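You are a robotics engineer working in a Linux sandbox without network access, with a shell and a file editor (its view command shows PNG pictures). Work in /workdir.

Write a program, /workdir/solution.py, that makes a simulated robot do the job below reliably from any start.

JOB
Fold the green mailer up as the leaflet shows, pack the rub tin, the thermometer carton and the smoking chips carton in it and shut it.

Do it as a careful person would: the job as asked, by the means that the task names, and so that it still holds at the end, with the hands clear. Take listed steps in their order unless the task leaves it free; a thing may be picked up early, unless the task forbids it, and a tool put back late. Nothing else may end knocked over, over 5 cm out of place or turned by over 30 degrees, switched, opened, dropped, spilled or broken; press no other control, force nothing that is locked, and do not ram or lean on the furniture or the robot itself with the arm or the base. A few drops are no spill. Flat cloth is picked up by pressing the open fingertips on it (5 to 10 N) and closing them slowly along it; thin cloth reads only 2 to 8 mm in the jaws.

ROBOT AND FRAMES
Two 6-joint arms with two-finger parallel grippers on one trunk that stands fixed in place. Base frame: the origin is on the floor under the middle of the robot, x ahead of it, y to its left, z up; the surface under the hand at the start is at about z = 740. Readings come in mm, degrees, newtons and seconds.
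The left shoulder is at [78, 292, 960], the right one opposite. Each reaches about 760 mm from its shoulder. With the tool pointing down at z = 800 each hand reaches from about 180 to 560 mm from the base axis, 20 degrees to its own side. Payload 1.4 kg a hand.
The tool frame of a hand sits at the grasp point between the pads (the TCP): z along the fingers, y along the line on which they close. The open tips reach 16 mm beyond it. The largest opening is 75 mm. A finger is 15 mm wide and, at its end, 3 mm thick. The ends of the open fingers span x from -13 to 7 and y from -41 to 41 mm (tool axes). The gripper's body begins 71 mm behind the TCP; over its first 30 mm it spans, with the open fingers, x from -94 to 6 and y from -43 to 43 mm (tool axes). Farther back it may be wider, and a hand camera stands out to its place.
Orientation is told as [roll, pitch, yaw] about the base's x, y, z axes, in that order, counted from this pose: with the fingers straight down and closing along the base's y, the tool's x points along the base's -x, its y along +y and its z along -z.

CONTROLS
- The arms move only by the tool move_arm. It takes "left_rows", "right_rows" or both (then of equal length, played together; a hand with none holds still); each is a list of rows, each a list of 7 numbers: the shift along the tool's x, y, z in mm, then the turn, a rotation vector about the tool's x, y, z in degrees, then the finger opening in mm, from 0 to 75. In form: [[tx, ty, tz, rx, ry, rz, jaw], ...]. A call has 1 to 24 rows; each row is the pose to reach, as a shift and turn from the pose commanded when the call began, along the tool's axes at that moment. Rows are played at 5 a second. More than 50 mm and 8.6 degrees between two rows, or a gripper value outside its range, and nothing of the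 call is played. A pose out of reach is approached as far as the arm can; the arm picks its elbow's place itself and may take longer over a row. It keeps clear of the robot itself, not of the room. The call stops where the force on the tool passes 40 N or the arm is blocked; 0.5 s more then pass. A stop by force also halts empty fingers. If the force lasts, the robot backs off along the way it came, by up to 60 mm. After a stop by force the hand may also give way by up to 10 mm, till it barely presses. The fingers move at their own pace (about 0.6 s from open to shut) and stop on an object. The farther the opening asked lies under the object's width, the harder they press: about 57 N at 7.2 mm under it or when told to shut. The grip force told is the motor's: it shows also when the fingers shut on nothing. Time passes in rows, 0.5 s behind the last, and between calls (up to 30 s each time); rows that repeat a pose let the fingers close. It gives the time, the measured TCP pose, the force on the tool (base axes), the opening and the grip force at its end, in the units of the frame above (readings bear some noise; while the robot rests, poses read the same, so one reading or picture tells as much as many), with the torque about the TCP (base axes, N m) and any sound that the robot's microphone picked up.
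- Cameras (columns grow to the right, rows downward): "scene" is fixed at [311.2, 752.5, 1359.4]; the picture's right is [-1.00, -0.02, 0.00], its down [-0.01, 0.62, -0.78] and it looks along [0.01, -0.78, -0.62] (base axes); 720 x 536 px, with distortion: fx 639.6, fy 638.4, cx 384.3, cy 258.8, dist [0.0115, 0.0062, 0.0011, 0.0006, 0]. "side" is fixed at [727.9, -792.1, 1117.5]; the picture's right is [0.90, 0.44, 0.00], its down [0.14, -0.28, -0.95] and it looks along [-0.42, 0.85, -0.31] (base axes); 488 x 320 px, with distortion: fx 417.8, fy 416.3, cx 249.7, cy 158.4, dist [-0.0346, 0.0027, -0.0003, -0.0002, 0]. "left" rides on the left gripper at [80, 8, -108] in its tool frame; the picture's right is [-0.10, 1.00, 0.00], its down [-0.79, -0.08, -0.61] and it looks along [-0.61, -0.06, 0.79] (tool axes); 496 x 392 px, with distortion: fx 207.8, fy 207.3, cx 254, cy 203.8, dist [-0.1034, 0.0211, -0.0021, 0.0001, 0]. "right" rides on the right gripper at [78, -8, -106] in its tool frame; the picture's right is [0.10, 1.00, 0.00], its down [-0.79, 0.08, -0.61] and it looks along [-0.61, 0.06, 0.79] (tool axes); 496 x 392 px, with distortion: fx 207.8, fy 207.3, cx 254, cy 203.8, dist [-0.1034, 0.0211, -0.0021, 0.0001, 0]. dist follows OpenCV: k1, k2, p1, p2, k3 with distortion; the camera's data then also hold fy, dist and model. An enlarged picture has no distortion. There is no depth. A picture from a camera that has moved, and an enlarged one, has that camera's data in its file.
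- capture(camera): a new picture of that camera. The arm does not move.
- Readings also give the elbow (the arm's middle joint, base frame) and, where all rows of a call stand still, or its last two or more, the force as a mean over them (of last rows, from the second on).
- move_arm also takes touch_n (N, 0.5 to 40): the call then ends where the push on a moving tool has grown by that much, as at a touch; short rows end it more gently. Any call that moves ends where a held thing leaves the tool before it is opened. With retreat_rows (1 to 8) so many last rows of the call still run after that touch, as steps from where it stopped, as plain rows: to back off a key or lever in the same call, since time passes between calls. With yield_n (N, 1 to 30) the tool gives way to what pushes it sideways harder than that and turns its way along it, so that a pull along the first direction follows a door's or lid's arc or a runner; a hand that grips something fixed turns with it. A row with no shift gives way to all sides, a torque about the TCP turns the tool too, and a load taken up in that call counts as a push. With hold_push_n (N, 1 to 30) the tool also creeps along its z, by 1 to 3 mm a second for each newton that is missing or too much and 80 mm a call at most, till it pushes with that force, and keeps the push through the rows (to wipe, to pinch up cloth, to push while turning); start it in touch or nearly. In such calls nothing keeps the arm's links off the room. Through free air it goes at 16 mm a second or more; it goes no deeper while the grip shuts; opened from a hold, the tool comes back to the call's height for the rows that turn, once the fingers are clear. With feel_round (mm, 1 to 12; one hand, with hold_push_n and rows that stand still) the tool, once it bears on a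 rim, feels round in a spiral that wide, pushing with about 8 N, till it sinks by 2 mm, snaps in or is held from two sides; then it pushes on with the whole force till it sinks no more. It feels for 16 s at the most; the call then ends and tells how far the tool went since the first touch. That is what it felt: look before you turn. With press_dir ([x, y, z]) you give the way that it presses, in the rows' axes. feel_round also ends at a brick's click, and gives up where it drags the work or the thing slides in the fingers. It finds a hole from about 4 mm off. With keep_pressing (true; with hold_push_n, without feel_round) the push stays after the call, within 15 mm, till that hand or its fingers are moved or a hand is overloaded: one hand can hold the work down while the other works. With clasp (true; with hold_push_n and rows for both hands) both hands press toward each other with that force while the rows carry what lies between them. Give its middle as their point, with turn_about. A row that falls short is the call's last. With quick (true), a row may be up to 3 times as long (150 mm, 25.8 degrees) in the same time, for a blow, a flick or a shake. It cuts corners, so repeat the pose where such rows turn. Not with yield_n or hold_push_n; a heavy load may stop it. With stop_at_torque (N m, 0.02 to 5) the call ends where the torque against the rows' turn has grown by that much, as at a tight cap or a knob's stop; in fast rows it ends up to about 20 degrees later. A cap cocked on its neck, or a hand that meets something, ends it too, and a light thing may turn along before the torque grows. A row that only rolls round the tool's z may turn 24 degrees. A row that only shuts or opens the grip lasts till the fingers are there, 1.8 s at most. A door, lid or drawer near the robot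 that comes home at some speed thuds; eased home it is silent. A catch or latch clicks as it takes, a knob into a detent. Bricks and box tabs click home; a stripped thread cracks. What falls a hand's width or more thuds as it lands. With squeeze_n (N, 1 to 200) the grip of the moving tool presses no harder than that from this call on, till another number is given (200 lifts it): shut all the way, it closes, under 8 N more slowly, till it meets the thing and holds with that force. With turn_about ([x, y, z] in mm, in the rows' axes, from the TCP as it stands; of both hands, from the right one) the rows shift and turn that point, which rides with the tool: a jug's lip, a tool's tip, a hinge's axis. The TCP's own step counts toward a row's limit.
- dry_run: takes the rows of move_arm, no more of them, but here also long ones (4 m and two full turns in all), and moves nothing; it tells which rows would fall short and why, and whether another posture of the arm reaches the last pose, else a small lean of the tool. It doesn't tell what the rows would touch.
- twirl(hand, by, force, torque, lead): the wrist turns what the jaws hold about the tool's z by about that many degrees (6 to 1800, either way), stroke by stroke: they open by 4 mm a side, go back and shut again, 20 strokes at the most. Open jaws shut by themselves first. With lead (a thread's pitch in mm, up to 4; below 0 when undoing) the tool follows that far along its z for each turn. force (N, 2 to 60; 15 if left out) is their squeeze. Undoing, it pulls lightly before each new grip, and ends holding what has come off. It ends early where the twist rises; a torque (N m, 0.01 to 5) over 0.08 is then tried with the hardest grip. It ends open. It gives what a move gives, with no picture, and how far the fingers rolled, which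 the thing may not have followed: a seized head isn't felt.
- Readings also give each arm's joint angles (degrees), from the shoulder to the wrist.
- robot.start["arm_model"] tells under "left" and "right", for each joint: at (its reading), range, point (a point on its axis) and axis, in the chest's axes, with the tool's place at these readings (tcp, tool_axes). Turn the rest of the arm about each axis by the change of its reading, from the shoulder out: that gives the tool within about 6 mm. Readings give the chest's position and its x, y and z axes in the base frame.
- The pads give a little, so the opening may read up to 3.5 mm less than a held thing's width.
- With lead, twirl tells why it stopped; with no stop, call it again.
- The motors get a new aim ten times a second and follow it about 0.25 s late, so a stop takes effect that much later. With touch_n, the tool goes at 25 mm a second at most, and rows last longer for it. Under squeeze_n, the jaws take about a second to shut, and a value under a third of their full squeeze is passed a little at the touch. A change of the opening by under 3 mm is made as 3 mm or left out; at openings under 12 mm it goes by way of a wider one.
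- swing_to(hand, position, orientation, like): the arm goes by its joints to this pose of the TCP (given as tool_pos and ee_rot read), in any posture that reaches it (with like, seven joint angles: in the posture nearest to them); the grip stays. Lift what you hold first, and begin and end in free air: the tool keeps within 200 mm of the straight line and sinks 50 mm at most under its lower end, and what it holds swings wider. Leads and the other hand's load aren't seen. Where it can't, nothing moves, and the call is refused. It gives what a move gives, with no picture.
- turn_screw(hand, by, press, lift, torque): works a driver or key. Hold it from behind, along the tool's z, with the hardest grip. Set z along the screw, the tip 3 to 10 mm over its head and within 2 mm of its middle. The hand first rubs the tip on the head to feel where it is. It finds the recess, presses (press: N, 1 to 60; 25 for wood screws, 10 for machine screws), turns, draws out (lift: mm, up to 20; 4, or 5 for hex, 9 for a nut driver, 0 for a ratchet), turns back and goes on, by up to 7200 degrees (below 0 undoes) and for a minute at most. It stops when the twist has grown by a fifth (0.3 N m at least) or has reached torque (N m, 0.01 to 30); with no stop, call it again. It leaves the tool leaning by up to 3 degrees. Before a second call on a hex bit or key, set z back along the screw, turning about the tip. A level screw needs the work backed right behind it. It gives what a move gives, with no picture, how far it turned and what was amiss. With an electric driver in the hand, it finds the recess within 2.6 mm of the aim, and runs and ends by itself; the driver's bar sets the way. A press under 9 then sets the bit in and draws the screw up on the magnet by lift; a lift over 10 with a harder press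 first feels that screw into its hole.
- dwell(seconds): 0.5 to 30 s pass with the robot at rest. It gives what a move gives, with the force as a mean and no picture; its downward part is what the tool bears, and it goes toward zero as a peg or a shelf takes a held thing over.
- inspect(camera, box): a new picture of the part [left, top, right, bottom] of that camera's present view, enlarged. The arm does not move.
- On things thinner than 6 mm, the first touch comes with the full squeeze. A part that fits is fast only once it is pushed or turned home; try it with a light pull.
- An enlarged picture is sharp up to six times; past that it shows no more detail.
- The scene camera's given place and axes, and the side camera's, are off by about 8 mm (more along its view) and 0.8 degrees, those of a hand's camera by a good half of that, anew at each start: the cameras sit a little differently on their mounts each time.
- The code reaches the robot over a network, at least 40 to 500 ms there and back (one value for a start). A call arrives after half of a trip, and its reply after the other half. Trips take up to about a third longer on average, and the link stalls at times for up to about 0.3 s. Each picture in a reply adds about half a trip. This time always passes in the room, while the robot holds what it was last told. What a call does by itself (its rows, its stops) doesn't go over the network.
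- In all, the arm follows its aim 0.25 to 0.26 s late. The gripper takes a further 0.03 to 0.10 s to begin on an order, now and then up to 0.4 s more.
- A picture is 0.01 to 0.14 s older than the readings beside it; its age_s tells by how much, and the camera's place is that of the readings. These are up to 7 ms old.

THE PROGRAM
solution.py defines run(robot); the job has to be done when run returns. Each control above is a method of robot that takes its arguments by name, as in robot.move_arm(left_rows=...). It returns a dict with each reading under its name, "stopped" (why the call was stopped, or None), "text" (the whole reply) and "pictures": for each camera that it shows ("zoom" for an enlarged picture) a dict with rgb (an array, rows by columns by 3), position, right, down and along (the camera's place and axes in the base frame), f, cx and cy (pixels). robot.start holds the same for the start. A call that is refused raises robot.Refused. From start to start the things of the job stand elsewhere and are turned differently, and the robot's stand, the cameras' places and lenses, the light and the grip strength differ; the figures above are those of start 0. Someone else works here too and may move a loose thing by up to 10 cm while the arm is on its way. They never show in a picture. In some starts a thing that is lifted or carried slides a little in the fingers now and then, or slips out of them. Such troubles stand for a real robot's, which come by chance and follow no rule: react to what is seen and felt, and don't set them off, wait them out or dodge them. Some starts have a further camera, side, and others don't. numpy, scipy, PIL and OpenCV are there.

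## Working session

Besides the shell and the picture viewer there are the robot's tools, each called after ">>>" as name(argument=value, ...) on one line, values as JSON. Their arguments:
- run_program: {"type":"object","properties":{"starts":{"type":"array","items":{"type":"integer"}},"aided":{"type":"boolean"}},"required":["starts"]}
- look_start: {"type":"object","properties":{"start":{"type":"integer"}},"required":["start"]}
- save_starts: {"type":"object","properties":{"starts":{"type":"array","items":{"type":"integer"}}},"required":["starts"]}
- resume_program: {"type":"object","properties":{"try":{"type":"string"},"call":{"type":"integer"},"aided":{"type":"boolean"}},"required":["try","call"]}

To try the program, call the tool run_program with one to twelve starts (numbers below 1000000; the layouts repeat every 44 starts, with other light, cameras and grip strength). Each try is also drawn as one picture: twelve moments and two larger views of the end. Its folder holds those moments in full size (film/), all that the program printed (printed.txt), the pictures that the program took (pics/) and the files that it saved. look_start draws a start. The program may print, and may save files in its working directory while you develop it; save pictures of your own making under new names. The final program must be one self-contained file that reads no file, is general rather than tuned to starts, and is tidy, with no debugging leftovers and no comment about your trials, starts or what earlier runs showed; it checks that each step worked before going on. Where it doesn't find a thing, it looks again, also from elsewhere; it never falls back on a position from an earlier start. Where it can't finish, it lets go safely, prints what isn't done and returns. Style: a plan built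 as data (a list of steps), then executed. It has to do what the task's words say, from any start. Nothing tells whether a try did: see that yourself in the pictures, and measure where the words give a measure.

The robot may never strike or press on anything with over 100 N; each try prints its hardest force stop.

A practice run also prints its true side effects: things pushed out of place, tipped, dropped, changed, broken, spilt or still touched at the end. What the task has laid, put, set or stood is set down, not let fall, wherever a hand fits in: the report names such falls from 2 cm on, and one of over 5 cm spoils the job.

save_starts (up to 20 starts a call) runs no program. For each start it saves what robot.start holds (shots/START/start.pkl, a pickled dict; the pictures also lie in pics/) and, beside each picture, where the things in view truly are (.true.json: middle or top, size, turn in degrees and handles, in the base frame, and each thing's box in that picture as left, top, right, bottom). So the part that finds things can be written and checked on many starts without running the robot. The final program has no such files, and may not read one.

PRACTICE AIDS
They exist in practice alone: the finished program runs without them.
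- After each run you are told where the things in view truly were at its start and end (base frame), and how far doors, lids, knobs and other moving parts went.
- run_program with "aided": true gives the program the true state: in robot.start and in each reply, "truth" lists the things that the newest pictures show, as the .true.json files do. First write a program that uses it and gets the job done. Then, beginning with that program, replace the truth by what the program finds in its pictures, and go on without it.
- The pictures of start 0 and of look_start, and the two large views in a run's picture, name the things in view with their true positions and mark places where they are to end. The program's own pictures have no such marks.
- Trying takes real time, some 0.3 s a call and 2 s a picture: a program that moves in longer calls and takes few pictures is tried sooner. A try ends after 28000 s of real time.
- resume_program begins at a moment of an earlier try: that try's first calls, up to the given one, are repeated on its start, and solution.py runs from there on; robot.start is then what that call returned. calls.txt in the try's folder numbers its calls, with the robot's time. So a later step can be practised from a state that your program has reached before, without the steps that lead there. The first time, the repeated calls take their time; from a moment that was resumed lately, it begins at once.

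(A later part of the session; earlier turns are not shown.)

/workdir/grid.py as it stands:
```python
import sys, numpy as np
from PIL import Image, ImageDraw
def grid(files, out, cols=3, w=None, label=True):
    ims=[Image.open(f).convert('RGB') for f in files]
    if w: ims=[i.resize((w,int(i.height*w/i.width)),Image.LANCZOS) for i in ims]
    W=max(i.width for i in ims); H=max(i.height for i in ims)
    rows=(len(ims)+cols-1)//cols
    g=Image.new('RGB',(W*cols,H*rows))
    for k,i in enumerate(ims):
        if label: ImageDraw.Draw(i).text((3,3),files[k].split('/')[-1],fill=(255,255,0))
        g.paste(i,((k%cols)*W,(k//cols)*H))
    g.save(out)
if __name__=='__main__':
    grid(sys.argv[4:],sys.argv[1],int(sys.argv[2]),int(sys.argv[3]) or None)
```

```bash
cd /workdir && cat p/d_rig.py
```

```text
# ---------------------------------------------------------------- moving and looking

TIP = np.array([0.5, 0, 16.0])  # middle of the shut fingers' end, in the tool's frame
HEEL = np.array([6.5, 0, 16.0])  # its corner on the camera's side
UP = np.array([0, 0, 1.0])


@dataclass
class Way:
    """A pose of the tool in the box's frame, with the force that it is to give at its point `at`."""
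    T: np.ndarray
    force: np.ndarray = field(default_factory=lambda: np.zeros(3))
    at: np.ndarray = field(default_factory=TIP.copy)
    jaw: Optional[float] = None

    def moved(self, *by):
        return replace(self, T=shifted(self.T, by))

    def pressing(self, newtons):
        return replace(self, force=-newtons * UP)

    def opened(self, jaw):
        return replace(self, jaw=jaw)


def placed(point, R, at=TIP):
    """The tool with these axes and its point `at` on the given point."""
    return Way(pose(np.asarray(point, float) - R @ at, R), at=at)


def aimed(heading, tilt, spin):
    """Tool axes: the fingers, spun about the vertical, tilt from straight down toward heading."""
    c, s = cs(heading)
    return rot((s, -c, 0), tilt) @ rot("z", spin) @ DOWN


def leaning(to_x, to_y, spin):
    """Tool axes: the fingers, spun about the vertical, lean toward +X and then toward +Y."""
    return rot("x", to_y) @ rot("y", -to_x) @ rot("z", spin) @ DOWN


def for_hand(hand, ways):
    """Ways written for the right hand, as this hand takes them."""
    if isinstance(ways, list):
        return [for_hand(hand, way) for way in ways]
    if hand == "right":
        return ways
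    box, tool = np.diag([-1.0, 1, 1]), np.diag([1.0, -1, 1])
    return Way(pose(box @ ways.T[:3, 3], box @ ways.T[:3, :3] @ tool), box @ ways.force, tool @ ways.at, ways.jaw)


def poses_between(hand, start, end, step, turn):
    """The tool's poses on its way from start to end, no more than step and turn apart."""
    distance, angle = apart(start, end)
    q = inverse(hand, end)
    change = q - inverse(hand, start)
    long_way = abs(change[5]) > 110  # then the shortest turn may lead through the wrist's stop
    count = int(max(distance / step, (np.abs(change).sum() if long_way else angle) / turn,
                    np.abs(change).max() / 10)) + 1
    poses = [(t, between(start, end, t)) for t in np.linspace(0, 1, count + 1)[1:]]
    return [pose(T[:3, 3], forward(hand, q - (1 - t) * change)[:3, :3]) if long_way else T for t, T in poses]


class Rig:
    """The robot, with what is known about its errors, the mailer and the things."""

    def __init__(self, robot):
        self.robot, self.reply = robot, robot.start
        pictures = robot.start["pictures"]
        self.sag = {hand: USUAL_SAG for hand in HANDS}
        self.mount = {hand: inv(read_pose(self.reply, hand)) @ told_pose(pictures[hand]) for hand in HANDS}
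        self.drift = {hand: np.zeros(3) for hand in HANDS}
        self.fixed = {name: told_pose(p) for name, p in pictures.items() if name not in HANDS}
        self.fixed_slack = {name: (12, 1) for name in self.fixed}
        self.command = {hand: read_pose(self.reply, hand) for hand in HANDS}
        self.jaw = {hand: 75.0 for hand in HANDS}
        self.goal = {}
        self.box = on_table(400, 0, -90)
        self.angles = {}
        self.things = {}  # name: pose in the base frame
        self.packed = []
        self.begun = None  # the thing on its way into the box
        self.held = None  # the name of the thing in the fingers, and the grasp on it
        self.free_from = None  # the x from which on the table bears a thing
        self.free_to = None  # the x up to which the table is clear of the leaflet
        self.clicks = 0
        self.clicks_before = {}  # side: the clicks that had been heard when work on it began

    def take(self, reply):
        self.reply = {**self.reply, **reply}
        self.clicks += "click" in reply["text"]

    def tool(self, hand):
        """The tool's true pose in the base frame, as well as it is known."""
        return shifted(forward(hand, read_joints(self.reply, hand) + self.sag[hand]), self.drift[hand])

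    def now(self, hand):
        return Way(inv(self.box) @ self.tool(hand))

    def width(self, hand):
        return self.reply[hand + "_width"]

    def from_base(self, way):
        return replace(way, T=inv(self.box) @ way.T, force=way.force @ self.box[:3, :3])

    def joints_for(self, hand, way):
        """The joint command for a way. The joints are soft, so a force is asked for by overshooting."""
        T = shifted(self.box @ way.T, -self.drift[hand])
        q = inverse(hand, T)
        if q is None:
            return None
        point, force = apply(T, way.at), self.box[:3, :3] @ way.force
        torques = [np.cross(axis, point - origin) @ force / 1000 for origin, axis in chain(hand, q)[1]]
        return q + np.degrees(torques / STIFFNESS) - self.sag[hand]

    def nearest_joints(self, hand, way):
        """The joint command for a way, with the tool tilted a little about its point where the arm needs that."""
        point = apply(way.T, way.at)
        for angle in range(0, 17, 2):
            tilts = [rot((*cs(heading), 0), angle) for heading in range(0, 360 if angle else 1, 45)]
            q = max((self.joints_for(hand, replace(way, T=turned(R, point) @ way.T)) for R in tilts), key=joint_room)
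            if joint_room(q) >= 1:
                #D if angle: log("  tilted", hand, angle, ints(point))
                return q
        raise Trouble(f"the {hand} arm does not reach {np.round(apply(self.box, point))}")

    def rows_for(self, hand, ways, step, turn, jaw):
        start, opening, rows = self.command[hand], self.jaw[hand] if jaw is None else jaw, []
        for way in ways:
            end, last_opening = forward(hand, self.nearest_joints(hand, way)), opening if way.jaw is None else way.jaw
            poses = poses_between(hand, start, end, step, turn)
            rows += zip(poses, np.linspace(opening, last_opening, len(poses) + 1)[1:])
            start, opening = end, last_opening
        self.goal[hand] = ways[-1]
        return rows

    def move(self, left=None, right=None, step=35, turn=7.5, jaw=None, hold=0, carrying=False, **options):
        """Takes the hands through their ways, and holds the last one for some rows."""
        paths = {hand: self.rows_for(hand, ways if isinstance(ways, list) else [ways], step, turn, jaw)
                 for hand, ways in (("left", left), ("right", right)) if ways is not None}
        length = max(map(len, paths.values())) + hold
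        paths = {hand: rows + rows[-1:] * (length - len(rows)) for hand, rows in paths.items()}
        while paths:
            paths = self.play(paths, carrying, options)

    def play(self, paths, carrying, options):
        """Plays one call's worth of the paths and returns what is left of them."""
        rows = {}
        for hand, path in paths.items():
            steps = [(inv(self.command[hand]) @ T, jaw) for T, jaw in path[:24]]
            rows[hand + "_rows"] = [np.r_[T[:3, 3], rotvec(T[:3, :3]), np.clip(jaw, 0, 75)].tolist()
                                    for T, jaw in steps]
        self.take(self.robot.move_arm(**rows, **options))
        for hand, path in paths.items():
            self.command[hand], self.jaw[hand] = path[:24][-1]
        cut = self.reply["stopped"]
        short = [line for line in self.reply["text"].split("\n") if "out of reach" in line]
        #D if cut or short: log("  STOP", (cut or short[0])[:200])
        if not cut:
            if any(float(mm) > 8 for line in short for mm in re.findall(r"short by ([\d.]+) mm", line)):
                raise Trouble(short[0])
            return {hand: path[24:] for hand, path in paths.items() if path[24:]}
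        wanted, self.command = self.command, {hand: read_pose(self.reply, hand) for hand in HANDS}
        if carrying or "left the tool" not in cut:
            raise Trouble(cut)
        # Card that slides off a finger ends the call, too: both hands take up their paths again.
        length = len(next(iter(paths.values())))
        done = min(length - 1, int(cut.split("row ")[1].split()[0]))
        paths = {hand: paths.get(hand, [(wanted[hand], self.jaw[hand])] * length)[done:] for hand in HANDS}
        count = int(max(np.max(np.divide(apart(self.command[hand], path[0][0]), (15, 7)))
                        for hand, path in paths.items())) + 1
        return {hand: [(between(self.command[hand], path[0][0], i / count), path[0][1])
                       for i in range(1, count)] + path for hand, path in paths.items()}

    def go(self, hand, ways, **options):
        self.move(**{hand: ways}, **options)

    def as_right(self, hand, ways, **options):
        self.go(hand, for_hand(hand, ways), **options)

    def both(self, ways, **options):
        self.move(left=for_hand("left", ways), right=ways, **options)

    def exactly(self, hand, way, axes=(1, 1, 1)):
        """Goes to a way in free air, and takes out what the joints' friction leaves of it."""
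        extra = np.zeros(3)
        for gain in (1, 0.7, 0.7, 0):
            self.go(hand, way.moved(*extra), hold=2)
            error = (apply(self.now(hand).T, way.at) - apply(way.T, way.at)) * axes
            if np.linalg.norm(error) < 1:
                break
            extra = np.clip(extra - gain * error, [-12, -12, -5], 12)

    def settle(self, hand):
        """In free air the tool rests where it is told to; if it doesn't, the count of its command is off."""
        measured = read_pose(self.reply, hand)
        distance, angle = apart(self.command[hand], measured)
        if distance > 9 or angle > 2.5:
            #D log("  settle", hand, round(distance, 1), round(angle, 1))
            self.command[hand] = measured

    def wait(self, seconds):
        self.take(self.robot.dwell(seconds=seconds))

    def view(self, camera, pivot=TIP):
        reply = self.robot.capture(camera=camera)
        picture = reply["pictures"][camera]
        if camera not in HANDS:
            return View(picture, self.fixed[camera], self.fixed_slack[camera], self.box[:3, 3], False)
        self.take(reply)
        T = self.tool(camera)
        return View(picture, T @ self.mount[camera], (2.5, 0.8), apply(T, pivot), True)

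    def look(self, *cameras, pivot=TIP, slack=(8, 3), guesses=({},), **free):
        """Measures the mailer's place and the creases named in free, which are known to within their spread.

        The fit starts from each of the guesses (angles that differ from the expected) and keeps the best.
        """
        self.drift.update({camera: np.zeros(3) for camera in cameras if camera in HANDS})
        views = [self.view(camera, pivot) for camera in cameras]

        def best_fit(views, box, slack):
            fits = [fit_mailer(views, box, {**self.angles, **guess}, free, slack) for guess in guesses]
            return max(fits, key=lambda fit: fit.score)

        fit = best_fit(views, self.box, slack)
        #D seen(self, cameras, views, fit, free)
        if not fit.sound:
            more = [camera for camera in (*self.fixed, *HANDS) if camera not in cameras]
            cameras, views = [*cameras, *more], views + [self.view(camera) for camera in more]
            fit = best_fit(views, self.box, slack)
            for reach, turn in ((140, 30), (280, 180)):
                found = best_fit(views, search_mailer(views, self.box, self.angles, reach, turn), (20, 6))
                fit = max(fit, found, key=lambda f: f.score)
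                #D seen(self, cameras, views, fit, free)
                if fit.sound:
                    break
            else:
                raise Trouble("the mailer does not look as expected")
        self.box, self.angles = fit.box, fit.angles
        for camera, view, move in zip(cameras, views, fit.camera_moves):
            if camera in HANDS:
                self.drift[camera] = self.drift[camera] + apply(move, view.pivot) - view.pivot
        return fit


def from_shoulder(hand, point):
    """Distance and heading from the arm's first joint to a point of the base frame."""
    x, y = point[0] - 60, point[1] - 300 * HANDS[hand]
    return np.hypot(x, y), np.degrees(np.arctan2(y, x))


def reaching(rig, hand, point, tilt=0.0, turn=0.0, spin=0.0):
    """A way to a point of the base frame, tilted away from the shoulder as far as the reach needs."""
    heading = from_shoulder(hand, point)[1]
    for more in range(0, 45, 3):
        way = rig.from_base(placed(point, aimed(heading + turn * (1 - more / 60), tilt + more, heading + spin)))
        if joint_room(rig.joints_for(hand, way)) > 6:
            break
    return way


def turn_of(box):
    """By how much the box is turned to the left from facing the robot."""
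    return wrapped(yaw_of(box) + 90)


def raise_hands(rig, *hands, tilt=0):
    """High over the table's sides, from where the cameras overlook it."""
    rig.move(**{hand: rig.from_base(placed([320 + 2 * tilt, 230 * HANDS[hand], TABLE + 250], aimed(0, tilt, 0)))
                for hand in hands}, hold=4, step=45)
    for hand in hands:
        rig.settle(hand)


def park(rig, *hands):
    """Beside the box, where the hands are out of each other's way and their cameras see it; above it if it is turned."""
    if abs(turn_of(rig.box)) > 15:
        raise_hands(rig, *hands)
        return
    way = placed([185, -40, 150], leaning(-15, 0, 160), HEEL)
    rig.move(**{hand: for_hand(hand, way) for hand in hands}, hold=4)
    for hand in hands:
        rig.settle(hand)


def lift(rig, *hands, up=70):
    """Takes the force off and rises."""
    ways = {hand: rig.goal[hand].pressing(0).opened(None) for hand in hands}
    rig.move(**{hand: way.moved(0, 0, 8) for hand, way in ways.items()}, step=12)
    rig.move(**{hand: way.moved(0, 0, up) for hand, way in ways.items()})


def press(rig, newtons, **ways):
    """Comes down on the ways from above, and presses on them."""
    rig.move(**{hand: [way.moved(0, 0, 55), way.moved(0, 0, 4)] for hand, way in ways.items()}, hold=1)
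    rig.move(**{hand: way.pressing(4) for hand, way in ways.items()}, step=4)
    rig.move(**{hand: way.pressing(newtons) for hand, way in ways.items()}, step=10, hold=1)


def drag(rig, newtons, **ways):
    """Presses the fingertips on their first ways and pulls them through the others; tells where they got to.

    A fingertip that is held back digs in, so the pull is raised until it keeps up.
    """
    tips = {hand: np.array([apply(way.T, TIP) for way in path]) for hand, path in ways.items()}
    pull, last = dict.fromkeys(ways, 0.65 * newtons), len(next(iter(ways.values()))) - 1
    press(rig, newtons, **{hand: path[0] for hand, path in ways.items()})
    index, stuck = 1, 0
    while index <= last and stuck < 6:
        steps = {hand: tips[hand][index] - tips[hand][index - 1] for hand in ways}
        heading = {hand: step / max(5, np.linalg.norm(step)) for hand, step in steps.items()}
        rig.move(**{hand: replace(path[index], force=pull[hand] * heading[hand] - newtons * UP)
                    for hand, path in ways.items()}, step=20, hold=1)
        lag = {hand: (tips[hand][index] - apply(rig.now(hand).T, TIP)) @ heading[hand] for hand in ways}
        for hand in ways:
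            pull[hand] = np.clip(pull[hand] + np.clip(0.1 * lag[hand], -1.5, 1.3), 1, 2 * newtons)
        index, stuck = (index + 1, 0) if max(lag.values()) < (11 if index < last else 4) else (index, stuck + 1)
        #D if stuck > 2 or index > last: trace(rig, f"drag {index}/{last} {stuck} {ints(pull.values())}", *ways)
    ends = {hand: rig.now(hand) for hand in ways}
    rig.move(**{hand: way.pressing(3) for hand, way in ends.items()}, step=10)
    return {hand: apply(rig.box @ way.T, TIP) for hand, way in ends.items()}


def let_go(rig):
    """Takes the hands off whatever they touch, along the fingers and upward."""
    for hand in HANDS:
        here = rig.now(hand)
        back = here.moved(*(-50 * here.T[:3, 2]))
        for ways in ([here.opened(min(75, rig.width(hand) + 14))] * 3, [back], [back.moved(0, 0, 70)]):
            with suppress(Trouble, rig.robot.Refused):
                if here.T[2, 3] < 230:
                    rig.go(hand, ways, step=15)
```

```bash
cd /workdir && cat p/e_setup.py p/h_plan.py p/z_dev.py && awk '/^## 20 /,0' runs/064_start39/log.txt | cut -c1-165 | head -50
```

```text
# ---------------------------------------------------------------- finding and calibrating

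def find_blank(rig):
    """Finds the flat blank anywhere on the table."""
    for tilt in (0, 25):
        raise_hands(rig, *HANDS, tilt=tilt)
        views = [rig.view(camera) for camera in (*HANDS, "scene")]
        for view in views[:2]:
            view.slack, view.pivot = (8, 2.5), view.T[:3, 3]
        fit = fit_mailer(views, search_mailer(views, on_table(380, 0, 0), {}, 280, 180), {}, {}, (20, 6))
        #D seen(rig, "all", views, fit, {})
        if fit.sound and fit.matched > 500:
            rig.box = fit.box
            return
    raise Trouble("the flat mailer is not in view")


def calibrate(rig):
    """Learns the arms' and the cameras' errors from pictures of the flat blank and of the fingertips."""
    middle = np.clip(apply(rig.box, BLANK_MIDDLE)[:2], [345, -90], [450, 90])
    sightings, views = [], {hand: [] for hand in HANDS}
    for ahead, aside, height, tilt, turn, spin in ((20, 130, 170, 15, 0, 0), (0, 100, 110, 30, -45, -30),
                                                   (10, 90, 100, 25, 45, 40), (-10, 120, 70, 10, 0, 0)):
        rig.move(**{hand: reaching(rig, hand, np.r_[middle + [ahead, s * aside], TABLE + height],
                                   tilt, s * turn, s * spin) for hand, s in HANDS.items()},
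                 hold=3, step=45, jaw=75)
        for hand in HANDS:
            view = rig.view(hand)
            views[hand].append(view)
            camera = locate_camera(view, inv(rig.box) @ view.T)
            if camera is not None:
                sightings.append((hand, read_joints(rig.reply, hand), camera))
    if min(sum(s[0] == hand for s in sightings) for hand in HANDS) < 2:
        raise Trouble("the hand cameras see too little of the blank")
    tips = np.array([[6.3, -39.1, 16], [6.3, 39.1, 16]])
    tip_pixels = {hand: fingertip_pixels(views[hand][0].project(tips, rig.mount[hand]),
                                         np.max([view.rgb.max(2) for view in views[hand]], 0).astype(np.float32))
                  for hand in HANDS}

    def unpack(x):
        arms = dict(zip(HANDS, x[3:].reshape(2, 12)))
        return (rig.box @ twist([x[0], x[1], 0, 0, 0, x[2]]), {h: USUAL_SAG + arms[h][:6] for h in HANDS},
                {h: rig.mount[h] @ twist(arms[h][6:]) for h in HANDS})

    def errors(x):
        box, sag, mount = unpack(x)
        out = [x[:3] / [6, 6, 0.8], x[3:] / np.tile([0.7, 1, 1.5, 2, 1.5, 2, 4, 4, 8, 0.45, 0.45, 0.45], 2)]
        out += [(views[h][0].project(tips, mount[h]) - tip_pixels[h]).ravel() / 0.4 for h in HANDS]
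        for hand, q, camera in sightings:
            E = inv(forward(hand, q + sag[hand]) @ mount[hand]) @ box @ camera
            E = mount[hand] @ E @ inv(mount[hand])
            out += [E[:3, 3] / 0.9, rotvec(E[:3, :3]) / 0.3]
        return np.concatenate(out)

    fit = least_squares(errors, np.zeros(27), loss="soft_l1")
    #D log("  cal", len(sightings), fit.x, "rms", round(np.std(fit.fun), 2), round(np.abs(fit.fun).max(), 1))
    if np.median(np.abs(fit.fun)) > 1.5:
        raise Trouble("the pictures of the blank do not agree")
    rig.box, rig.sag, rig.mount = unpack(fit.x)
    raise_hands(rig, *HANDS)
    for camera in rig.fixed:
        view = rig.view(camera)
        fit = fit_mailer([view], rig.box, {}, {}, (0.3, 0.1))
        #D seen(rig, camera, [view], fit, {})
        if fit.matched > 300:
            rig.fixed[camera], rig.fixed_slack[camera] = fit.camera_moves[0] @ view.T, (4, 0.7)


def overlook(rig, names):
    """Finds these things on the table, and returns the views taken for it."""
    views, best = [], {}
    for tilt in (0, 28, -12):
        raise_hands(rig, *HANDS, tilt=tilt)
        for view in [rig.view(camera) for camera in (*HANDS, *(rig.fixed if tilt <= 0 else ()))]:
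            views.append(view)
            for name in names:
                found = find_thing(view, THINGS[name])
                if found and (name not in best or found[0] < best[name][0]):
                    best[name] = found
        if len(best) == len(names) and (tilt or rig.free_to):
            rig.things.update({name: found[1] for name, found in best.items()})
            #D seen_things(rig, names)
            return views
    raise Trouble("not found: " + ", ".join(name for name in names if name not in best))


def survey(rig):
    """Finds the things, and the part of the table that is clear of the leaflet's stand."""
    distances = [leaflet_distance(view, rig.box) for view in overlook(rig, list(THINGS))]
    distances = [distance - 35 for distance in distances if distance is not None]
    rig.free_to = max(np.median(distances) if len(distances) > 2 else 0, apply(rig.box, BLANK_RIM)[:, 0].max() + 10)
    rig.free_from = np.clip(apply(rig.box, BLANK_RIM)[:, 0].min() + 100, 270, 360)
    #D log("  leaflet", ints(distances), rig.free_to)


# ---------------------------------------------------------------- the plan

@dataclass
class Step:
    """A part of the job. It checks its own work, and raises Trouble if that is not right."""
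    name: str
    action: Callable
    arguments: tuple = ()
    tries: int = 3


PLAN = [
    Step("find the mailer", find_blank),
    Step("calibrate the arms", calibrate),
    Step("find the things", survey),
    Step("clear the blank's way", clear_away, (room_to_slide, room_to_fold)),
    Step("bring the blank before the robot", slide, (FLAT_PLACE,)),
    Step("clear the room for folding", clear_away, (room_to_fold,)),
    Step("start the back wall", start_back_wall),
    Step("slide the blank on", slide, (BACK_PLACE,)),
    Step("stand the back wall up", set_wall, ("back", overbend_back, 86)),
    Step("bend the lid's wings back", spread_wings),
    Step("slide the blank to the working place", slide, (FRONT_PLACE,)),
    Step("start the front wall", start_front_wall),
    Step("stand the front wall up", set_wall, ("front", overbend_front, 89.5)),
    Step("fold the right ears in", fold_ears, ("right",)),
    Step("fold the left ears in", fold_ears, ("left",)),
    Step("roll the right side over", roll_side, ("right",)),
    Step("roll the left side over", roll_side, ("left",)),
    Step("straighten the back wall", straighten_back),
    *(Step(f"pack the {name}", pack, (name,), tries=4) for name in THINGS),
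    Step("turn the box back", face_box),
    Step("bend the lid's flap", bend_tuck),
    Step("start the lid's wings", start_wings),
    Step("fold the lid's wings", finish_wings),
    Step("shut the lid", shut_lid),
    Step("take the hands away", stand_back),
]


def recover(rig):
    """Frees the hands after a trouble, without letting anything fall."""
    if rig.held:
        with suppress(Trouble, rig.robot.Refused):
            put_back(rig)
    let_go(rig)


def carry_out(rig, step):
    """Tries a step until it has worked; returns the last trouble if it never did."""
    trouble = None
    for _ in range(step.tries):
        try:
            #D begin(rig, step)
            step.action(rig, *step.arguments)
            return None
        except (Trouble, rig.robot.Refused) as error:
            trouble = error
            #D log("  TROUBLE", str(error)[:200], tell(rig))
            recover(rig)
    return trouble


def run(robot):
    rig = Rig(robot)
    for number, step in enumerate(PLAN):
        trouble = carry_out(rig, step)
        if trouble is not None:
            print(f"Could not {step.name}: {trouble}.")
            print("Not done: " + "; ".join(left.name for left in PLAN[number:]) + ".")
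            return
    print("The mailer is folded, packed and shut.")


# ================= development only
import pickle, base64, re, time, traceback
np.set_printoptions(precision=1, suppress=True, linewidth=250)
LOG = open('log.txt', 'a'); TRUTH = {}; SHOWN = {}
def log(*a): print(re.sub(r'\[ +', '[', re.sub(r'(?<=\S)  +', ' ', ' '.join(map(str, a)))), file=LOG, flush=True)
SHORT = {'front': 'fw', 'back': 'bw', 'lid': 'l', 'tuck': 'tf'}
for _s in HANDS: SHORT.update({f'{_s}_{a}': _s[0] + b for a, b in dict(front_ear='fe', back_ear='be', wing='lw', outer='ow', ridge='wt', inner='iw').items()})
class Spy:
    def __init__(s, robot): s.r = robot; s.start = robot.start; s.Refused = robot.Refused; s.t = 0; s.note(robot.start)
    def note(s, r):
        th = r.get('truth', []); th = th['things'] if isinstance(th, dict) else th; s.t = r.get('time', s.t)
        for t in th:
            if 'now' in t: TRUTH[''.join(w[0] for w in t['name'].split()[2:])] = t['now']
            else: TRUTH[t['name']] = t
        for l in r.get('text', '').split('\n'):
            if any(t in l for t in ('click', 'thud', 'sound', 'heard')): log('   >>', l[:100])
        return r
    def __getattr__(s, n): return lambda **k: s.note(getattr(s.r, n)(**k))
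def tell(rig=None, every=False):
    A = {n: v for n, v in TRUTH.items() if not isinstance(v, dict)}; m = TRUTH.get('green mailer')
    if m: A = dict(x=m['centre'][0], y=m['centre'][1], yaw=m['yaw'], tilt=m['tilt'], **A)
    o = [n for n in A if abs(A[n] - (0 if every else SHOWN.get(n, 0))) > 1.5]; SHOWN.update({n: A[n] for n in o})
    for n in THINGS:
        t = TRUTH.get(n)
        if t:
            v = [*map(int, t['centre']), int(t['yaw']), int(t['tilt'])]
            if np.abs(np.subtract(v, SHOWN.get(n, 0))).max() > 2.5: SHOWN[n] = v; A[n[:3]] = v; o.append(n[:3])
    return '{' + ' '.join(f'{n}={A[n]:.0f}' if np.ndim(A[n]) == 0 else f'{n}={",".join(map(str, A[n]))}' for n in o) + '}'
def ints(v): return ','.join(str(int(round(x))) for x in v)
def trace(rig, label, *hands):
    o = ''
    for h in hands:
        w = rig.goal[h]; p = apply(rig.now(h).T, w.at); F = np.array(rig.reply.get(h + '_mean force', rig.reply[h + '_wrist_force'])) @ rig.box[:3, :3]
        o += f" {h[0]} {ints(p)} e {ints(p - apply(w.T, w.at))} F {ints(F)} w{rig.width(h):.0f}"
    log('  ' + label + o, tell())
def seen(rig, cameras, views, fit, free):
    m = TRUTH.get('green mailer'); e = ''
    if m: e = ints([*(fit.box[:2, 3] - m['centre'][:2]), wrapped(yaw_of(fit.box) - m['yaw'])])
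    A = ' '.join(f"{SHORT[n]}={fit.angles[n]:.0f}" + (f"!{TRUTH[SHORT[n]]:.0f}" if abs(TRUTH.get(SHORT[n], fit.angles[n]) - fit.angles[n]) > 3.5 else '') for n in free)
    D = ' '.join(ints(apply(D, v.pivot) - v.pivot) for D, v in zip(fit.camera_moves, views))
    log('  look', ''.join(c[0] for c in cameras) if not isinstance(cameras, str) else cameras, f"{fit.matched}/{fit.missed} e {e} d {D} {A}", tell())
def thing_error(n, P): return ints([*(P[:2, 3] - TRUTH[n]['centre'][:2]), wrapped(yaw_of(P) - TRUTH[n]['yaw'], 180)]) if n in TRUTH else ints(P[:2, 3])
def seen_things(rig, names): log('  things', *[f"{n[:3]} {thing_error(n, rig.things[n])}" for n in names], tell())
def begin(rig, step):
    k = PLAN.index(step); st = {n: v for n, v in rig.__dict__.items() if n not in ('robot', 'reply', 'goal')}
    st['goal'] = {h: dict(w.__dict__) for h, w in rig.goal.items()}; st['step'] = k
    import os
    name = f'step{k}'
    while os.path.exists(name + '.pkl'): name += 'r'
    pickle.dump(st, open(name + '.pkl', 'wb')); log(f'## {name[4:]} {step.name} t={rig.robot.t}', tell())
STATE = None; UNTIL = 99; FIRST = None
def run(robot):
    rig = Rig.__new__(Rig); spy = Spy(robot); first = 0
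    if STATE:
        st = pickle.loads(base64.b64decode(STATE)); first = st.pop('step'); first = FIRST or first; rig.__dict__.update(dict(begun=None, held=None), **st); rig.goal = {h: Way(**w) for h, w in st['goal'].items()}; rig.robot = spy; rig.reply = robot.start
    else: rig.__init__(spy)
    try:
        for step in PLAN[first:UNTIL + 1]:
            if carry_out(rig, step) is not None: log('FAILED', step.name, tell(every=True)); return
        if UNTIL + 1 < len(PLAN): begin(rig, PLAN[UNTIL + 1])
        log('END', spy.t, tell(every=True))
    except Exception: log('CRASH', traceback.format_exc()[-900:])
## 20 pack the rub tin t=1174.6 {}
  look lrss 1393/47 e -7,2,0 d 2,0,1 -1,0,0 0,-1,-1 -1,0,0 bw=88 l=4!-0 tf=-3 {}
  near rub None None {}
  things rub 1,9,15 {}
  near rub None None {}
  things rub 1,9,15 {}
  near rub None None {}
  things rub 1,9,15 {}
  near rub None None {}
  things rub 1,9,16 {}
  near rub None None {}
  things rub 1,9,15 {}
  near rub None None {}
  things rub 1,9,15 {}
  near rub None None {}
  things rub 1,9,15 {}
  TROUBLE the rub tin does not keep its place {}
## 20r pack the rub tin t=1241.7 {}
  look lrss 1399/42 e -8,1,0 d 2,1,2 -1,0,0 -1,-1,-1 -2,0,-1 bw=88 l=3 tf=-3 {}
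  near rub None None {}
  near rub None None {}
  things rub 1,9,15 {}
  near rub None None {}
  things rub 1,9,16 {}
  near rub None None {}
  things rub 1,9,16 {}
  near rub None None {}
  things rub 1,9,15 {}
  near rub None None {}
  things rub 1,9,15 {}
  near rub None None {}
  things rub 1,9,16 {}
  near rub None None {}
  things rub 1,10,15 {}
  near rub None None {}
  things rub 0,9,15 {}
  TROUBLE the rub tin does not keep its place {}
## 20rr pack the rub tin t=1330.8 {}
  look lrss 1398/48 e -8,2,0 d 2,1,2 -1,0,0 -1,-1,-1 -2,0,0 bw=89 l=3 tf=-2 {}
  near rub None None {}
  near rub 8.9 151,-902,71 {}
  things rub 0,9,15 {}
  near rub None None {}
  things rub 1,9,16 {}
  near rub None None {}
  things rub 1,10,15 {}
  near rub None None {}
  things rub 1,9,15 {}
  near rub None None {}
  things rub 1,9,16 {}
```

```bash
cd /workdir && awk '/^## 2 /,0' runs/064_start35/log.txt | cut -c1-165 | head -50; sed -n '/^def find_thing/,$p' p/c_vision.py; grep -n "^def \|^class " p/c_vision.py
```

```text
## 2 find the things t=23.7 {}
  things the -2,2,-1 smo -1,6,-2 rub 28,-10,-1 {}
  leaflet 756,770,789,766,756,780 767.7540244564261
## 3 clear the blank's way t=30.7 {}
  things the -2,2,-1 smo -4,4,-2 rub 28,-10,-1 {}
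  near the 1.4 -2,-1,-1 {}
  gripped r -200,184,6 e 1,-1,0 F 1,0,0 w41 {}
  held 1,2,0 10 {the=443,-385,783,-22,1}
  down r -202,241,5 e 1,1,-1 F 0,0,3 w41 {the=392,-404,748,0,0}
  things the -2,2,0 smo -4,4,-2 rub 28,-10,-1 {}
  near smo 1.6 -2,2,-1 {}
  gripped l 334,47,6 e 1,-1,1 F 1,0,1 w53 {}
  held 3,3,-1 10 {smo=401,159,785,112,1}
  down l 560,25,5 e 0,5,-1 F -1,1,0 w53 {smo=355,379,749,91,1}
  things the -2,1,0 smo 26,-4,-2 rub 29,-10,-1 {}
  near rub None None {}
  things rub 28,-10,-1 {}
  near rub None None {}
  things rub 28,-10,-1 {}
  near rub None None {}
  things rub 28,-10,-1 {}
  near rub None None {}
  things rub 29,-10,-1 {}
  near rub None None {}
  things rub 29,-10,-1 {}
  near rub None None {}
  things rub 29,-10,-1 {}
  near rub None None {}
  things rub 28,-10,-1 {}
  TROUBLE the rub tin does not keep its place {}
## 3r clear the blank's way t=158.2 {}
  things the -2,2,0 smo 26,-4,-2 rub 28,-10,-1 {}
  near rub None None {}
  things rub 28,-10,-1 {}
  near rub None None {}
  things rub 29,-10,-1 {}
  near rub None None {}
  things rub 28,-10,-1 {}
  near rub None None {}
  things rub 28,-10,-1 {}
  near rub None None {}
  things rub 28,-10,-1 {}
  near rub None None {}
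  things rub 28,-10,-1 {}
  near rub None None {}
  things rub 28,-10,-1 {}
  TROUBLE the rub tin does not keep its place {}
## 3rr clear the blank's way t=225.2 {}
  things the -2,2,0 smo 25,-4,-1 rub 29,-10,-1 {}
  near rub None None {}
def find_thing(view, thing, floor=TABLE):
    """The thing lying level at this height: (how far off it may be, its pose), or None."""
    found = []
    length, width, height = thing.size
    for hull, area in blobs_of(view, thing):
        top = view.cast(view.rays(hull), floor + height / 2)
        (x, y), sides, yaw = cv2.minAreaRect(top[:, :2].astype(np.float32))
        if not (0.75 < max(sides) / length < 1.45 and 0.6 < min(sides) / width < 2 and 100 < x < 760
                and abs(y) < 620 and area > 0.6 * cv2.contourArea(hull.astype(np.float32))):
            continue

        def place(p):
            return pose([p[0], p[1], floor], rot("z", p[2]))

        fit = least_squares(lambda p: outline_errors(view, hull, apply(place(p), thing.corners())),
                            [x, y, yaw + 90 * (sides[0] < sides[1])], loss="soft_l1")
        grain = np.linalg.norm(top.mean(0) - view.T[:3, 3]) / view.focal[0]
        misfit = np.sqrt(np.mean(fit.fun ** 2)) * grain
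        if misfit < 3 + grain:
            found.append((misfit + grain, place(fit.x)))
    return min(found, key=lambda f: f[0], default=None)


def leaflet_distance(view, box):
    """The x of the nearest green picture of the leaflet, as if it lay on the table; None if unseen."""
    rows, columns = np.nonzero(cv2.erode((view.green > 0.3).astype(np.uint8), np.ones((3, 3))))
    if not len(rows):
        return None
    points = view.cast(view.rays(np.c_[columns, rows]), TABLE)
    local = apply(inv(box), points)[:, :2]
    distance, nearest = cKDTree(BLANK_POINTS).query(local)
    off_blank = (distance > 30) & (((local - BLANK_POINTS[nearest]) * BLANK_NORMALS[nearest]).sum(1) > 0)
    ahead = points[off_blank & (points[:, 0] > 500) & (points[:, 0] < 1000) & (np.abs(points[:, 1]) < 420), 0]
    return np.sort(ahead)[5] if len(ahead) > 100 else None


3:def sample(image, pixels):
7:def told_pose(picture):
13:class View:
73:def carried_by(name):
83:def meets_card(eye, points, folded):
96:def silhouette(view, T, folded):
125:class Fit:
141:def fit_mailer(views, box, angles, free, slack):
188:def search_mailer(views, box, angles, reach, turn):
214:def locate_camera(view, T):
256:def fingertip_pixels(expected, brightness):
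268:def blobs_of(view, thing):
287:def outline_errors(view, hull, corners):
294:def find_thing(view, thing, floor=TABLE):
317:def leaflet_distance(view, box):
```

```bash
cd /workdir && sed -n 1,72p p/c_vision.py; sed -n 266,293p p/c_vision.py; grep -n "Thing\b\|THINGS" -A3 p/b_model.py | head -50; ls runs/064_start35/pics | tail -30 | tr '\n' ' '; ls runs/064_start39/pics | tail -30 | tr '\n' ' '; cat rv.py; cat tmp28.py
```

```text
# ---------------------------------------------------------------- pictures

def sample(image, pixels):
    return ndimage.map_coordinates(image, [pixels[..., 1], pixels[..., 0]], order=1, mode="nearest")


def told_pose(picture):
    """The camera's pose as the picture's data give it."""
    u, _, vt = np.linalg.svd(np.stack([picture[k] for k in ("right", "down", "along")], 1))
    return pose(picture["position"], u @ vt)


class View:
    """A picture with the camera's pose T. A fit may move T by slack (mm, degrees about pivot)."""

    def __init__(self, picture, T, slack, pivot, from_hand):
        self.rgb, self.T, self.slack, self.pivot, self.from_hand = picture["rgb"], T, slack, pivot, from_hand
        self.focal = np.array([picture["f"], picture.get("fy", picture["f"])], float)
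        self.centre = np.array([picture["cx"], picture["cy"]], float)
        self.distortion = np.array(picture.get("dist", np.zeros(5)), float)
        self.smooth = cv2.GaussianBlur(self.rgb.astype(np.float32), (0, 0), 0.7)
        self.excess = self.smooth @ np.float32([-0.75, 1, -0.25])
        self.green = np.clip((self.excess / (self.smooth.mean(2) + 20) - 0.1) / 0.2, 0, 1)
        self.slope = np.gradient(cv2.GaussianBlur(self.green, (0, 0), 1.2))[::-1]
        light = self.smooth.max(2)
        self.dark = np.float32((light < 0.5 * np.percentile(light, 75)) & (self.green < 0.5))

    def project(self, points, T=None):
        local = apply(inv(self.T if T is None else T), points)
        x, y = (local[..., i] / np.maximum(local[..., 2], 1) for i in (0, 1))
        r2 = np.minimum(x * x + y * y, 4)
        k1, k2, p1, p2, k3 = self.distortion
        gain = 1 + r2 * (k1 + r2 * (k2 + r2 * k3))
        bent = np.stack([x * gain + 2 * p1 * x * y + p2 * (r2 + 2 * x * x),
                         y * gain + 2 * p2 * x * y + p1 * (r2 + 2 * y * y)], -1)
        return bent * self.focal + self.centre

    def rays(self, pixels):
        """In the camera's frame, with unit depth."""
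        bent = (np.reshape(pixels, (-1, 1, 2)) - self.centre) / self.focal
        flat = cv2.undistortPointsIter(bent, np.eye(3), self.distortion, None, None, (3, 30, 1e-9))
        return np.c_[flat[:, 0], np.ones(len(flat))]

    def cast(self, rays, height, T=None):
        """Where rays meet the level plane at this height."""
        T = self.T if T is None else T
        way = rays @ T[:3, :3].T
        return T[:3, 3] + way * ((height - T[2, 3]) / np.minimum(way[:, 2], -1e-3))[:, None]

    def within(self, pixels, border=3):
        return (pixels > border).all(-1) & (pixels < np.array(self.green.shape[::-1]) - 1 - border).all(-1)

    def edge_offset(self, pixels, normals):
        """How far along each normal the green ends, to a fraction of a pixel, and its contrast."""
        profile = sample(self.excess, pixels[:, None] + np.arange(-3, 3.1, 0.5)[:, None] * normals[:, None])
        inside, outside = profile[:, :2].mean(1), profile[:, -2:].mean(1)
        share = (profile - outside[:, None]) / np.maximum(inside - outside, 1)[:, None]
        return 0.5 * np.clip(share, 0, 1).sum(1) - 3.25, inside - outside

    def nearest_edge(self, pixels, normals, reach):
        """Distance along each normal to the nearest edge of green that runs the same way."""
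        steps = np.arange(-reach, reach + 0.1)
        path = pixels[:, None] + steps[:, None] * normals[:, None]
        gx, gy, green = (sample(image, path) for image in (*self.slope, self.green))
        fall = -(gx * normals[:, :1] + gy * normals[:, 1:])
        clear = (fall > np.maximum(0.07, 0.85 * np.hypot(gx, gy))) & self.within(path, 2)
        edge = (green[:, :-1] >= 0.5) & (green[:, 1:] < 0.5) & clear[:, 1:]
        coarse = steps[np.where(edge, np.abs(steps[:-1] + 0.5), 1e3).argmin(1)] + 0.5
        fine, contrast = self.edge_offset(pixels + coarse[:, None] * normals, normals)
        return coarse + fine, edge.any(1) & (contrast > 3)




def blobs_of(view, thing):
    """Outlines of the patches of the thing's colour, for bold and for pale colour."""
    brightness = view.smooth.mean(2)
    grey = (np.ptp(view.smooth, axis=2) < 0.3 * brightness) & (brightness > np.median(brightness))
    cast = np.median(view.smooth[grey], 0) if grey.sum() > 500 else np.ones(3)
    balanced = view.smooth * np.float32(cast.mean() / cast)
    hue, _, value = cv2.split(cv2.cvtColor(balanced, cv2.COLOR_RGB2HSV))
    colour = np.ptp(balanced, axis=2) / (value + 10) * (np.abs(wrapped(hue - thing.hue)) < thing.hue_spread)
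    for level in (0.55, 0.38, 0.24, 0.14):
        mask = cv2.morphologyEx((colour > level).astype(np.uint8), cv2.MORPH_CLOSE, np.ones((5, 5)))
        mask = cv2.morphologyEx(mask, cv2.MORPH_OPEN, np.ones((3, 3)))
        for outline in cv2.findContours(mask, cv2.RETR_EXTERNAL, cv2.CHAIN_APPROX_SIMPLE)[0]:
            if cv2.contourArea(outline) > 120:
                yield cv2.convexHull(outline)[:, 0].astype(float), cv2.contourArea(outline)


COMPASS = np.array([cs(a) for a in range(0, 360, 10)]).T


def outline_errors(view, hull, corners):
    """By how many pixels a patch falls short of a body's corners, all the way round."""
    local = apply(inv(view.T), corners)
    body = local[:, :2] / np.maximum(local[:, 2:], 1)
    return ((body @ COMPASS).max(0) - (view.rays(hull)[:, :2] @ COMPASS).max(0)) * view.focal[0] - 0.5


87:class Thing:
88-    size: tuple
89-    hue: float
90-    hue_spread: float
--
100:THINGS = {
101:    "thermometer carton": Thing((125, 42, 16), hue=215, hue_spread=22),
102:    "smoking chips carton": Thing((105, 54, 16), hue=45, hue_spread=12),
103:    "rub tin": Thing((95, 56, 16), hue=2, hue_spread=13),
104-}
105-
106-
231_left.json 231_left.png 233_left.json 233_left.png 234_right.json 234_right.png 235_scene.json 235_scene.png 236_side.json 236_side.png 238_left.json 238_left.png 240_left.json 240_left.png 241_right.json 241_right.png 242_scene.json 242_scene.png 243_side.json 243_side.png 245_left.json 245_left.png 247_left.json 247_left.png 248_right.json 248_right.png 249_scene.json 249_scene.png 250_side.json 250_side.png 869_left.json 869_left.png 871_left.json 871_left.png 872_right.json 872_right.png 873_scene.json 873_scene.png 874_side.json 874_side.png 876_left.json 876_left.png 878_left.json 878_left.png 879_right.json 879_right.png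 880_scene.json 880_scene.png 881_side.json 881_side.png 883_left.json 883_left.png 885_left.json 885_left.png 886_right.json 886_right.png 887_scene.json 887_scene.png 888_side.json 888_side.png # offline views from a real run: rigof(dir,step), viewof(rig,dir,'319_right'), draw(view,box,angles,move)
from penv import *
class R0: pass
def rigof(d,step):
    r=R0(); r.__dict__.update(pickle.load(open(f'{d}/step{step}.pkl','rb'))); r.m0=pickle.load(open(f'{d}/step0.pkl','rb'))['mount']; return r
def viewof(r,d,name):
    p=loadpic(f'{d}/pics/{name}'); cam=name.split('_')[1]
    if cam not in HANDS: return View(p,r.fixed[cam],r.fixed_slack[cam],r.box[:3,3],False)
    T=forward(cam,inverse(cam,told_pose(p)@inv(r.m0[cam]))+r.sag[cam]); return View(p,T@r.mount[cam],(2.5,.8),apply(T,TIP),True)
def draw(v,box,angles,move=np.eye(4),k=2):
    im=cv2.resize(v.rgb,None,fx=k,fy=k,interpolation=cv2.INTER_CUBIC); T=inv(box)@move@v.T
    index,points,pixels,out,w=silhouette(v,T,frames(angles)); e,f=v.nearest_edge(pixels,out,4)
    for p,ok in zip(pixels,f&(np.abs(e)<1.3)): cv2.circle(im,tuple(np.int32(np.round((p+.5)*k-.5))),1,(0,0,255) if ok else (255,0,0),-1)
    return im
from rv import *
def test(d,step,names,box,ang,guesses,slack,**free):
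    r=rigof(d,step); V=[viewof(r,d,n) for n in names]
    for g in guesses:
        f=fit_mailer(V,on_table(*box),{**r.angles,**ang,**g},free,slack); print(g,f.matched,f.missed,f.score,{k:round(f.angles[k]) for k in free})
    print()
G=({}, {"lid": 75}, *({"lid": lid, "tuck": 55} for lid in (80, 55, 35)))
test('runs/062_start20',24,['789_left','790_right','791_scene','792_side'],(490,8,-80),dict(lid=90,tuck=90),G,(12,4),back=2,lid=8,tuck=8)
test('runs/063_start20',25,['855_left','856_right','857_scene','858_side'],(437,-4,-88),dict(lid=90,tuck=90),G,(12,4),back=2,lid=8,tuck=8)
G=({}, {"lid": 28, "tuck": 85}, {"lid": 42, "tuck": 68})
test('runs/062_start20',24,['769_left','770_scene','771_side'],(440,0,-90),dict(lid=12,tuck=120),G,(8,3),lid=5,tuck=8)
test('runs/063_start20',25,['835_left','836_scene','837_side'],(436,-4,-89),dict(lid=12,tuck=120),G,(8,3),lid=5,tuck=8)
test('runs/062_start20',24,['769_left','770_scene'],(440,0,-90),dict(lid=12,tuck=120),G,(8,3),lid=5,tuck=8)
test('runs/063_start20',25,['835_left','836_scene'],(436,-4,-89),dict(lid=12,tuck=120),G,(8,3),lid=5,tuck=8)
```

```bash
cd /workdir && python3 grid.py g.png 3 1650 runs/064_start35/pics/{245_left,247_left,249_scene}.png runs/064_start39/pics/{883_left,885_left,887_scene}.png
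```

```text
(no output)
```

View /workdir/g.png

```text
read_image /workdir/g.png failed: ret.returncode=1, ret.stderr=b'convert: the picture is 4950x2608 pixels; each side may be at most 4096\n'
```

```bash
cd /workdir && python3 grid.py g.png 3 550 runs/064_start35/pics/{245_left,247_left,249_scene}.png runs/064_start39/pics/{883_left,885_left,887_scene}.png
```

```text
(no output)
```

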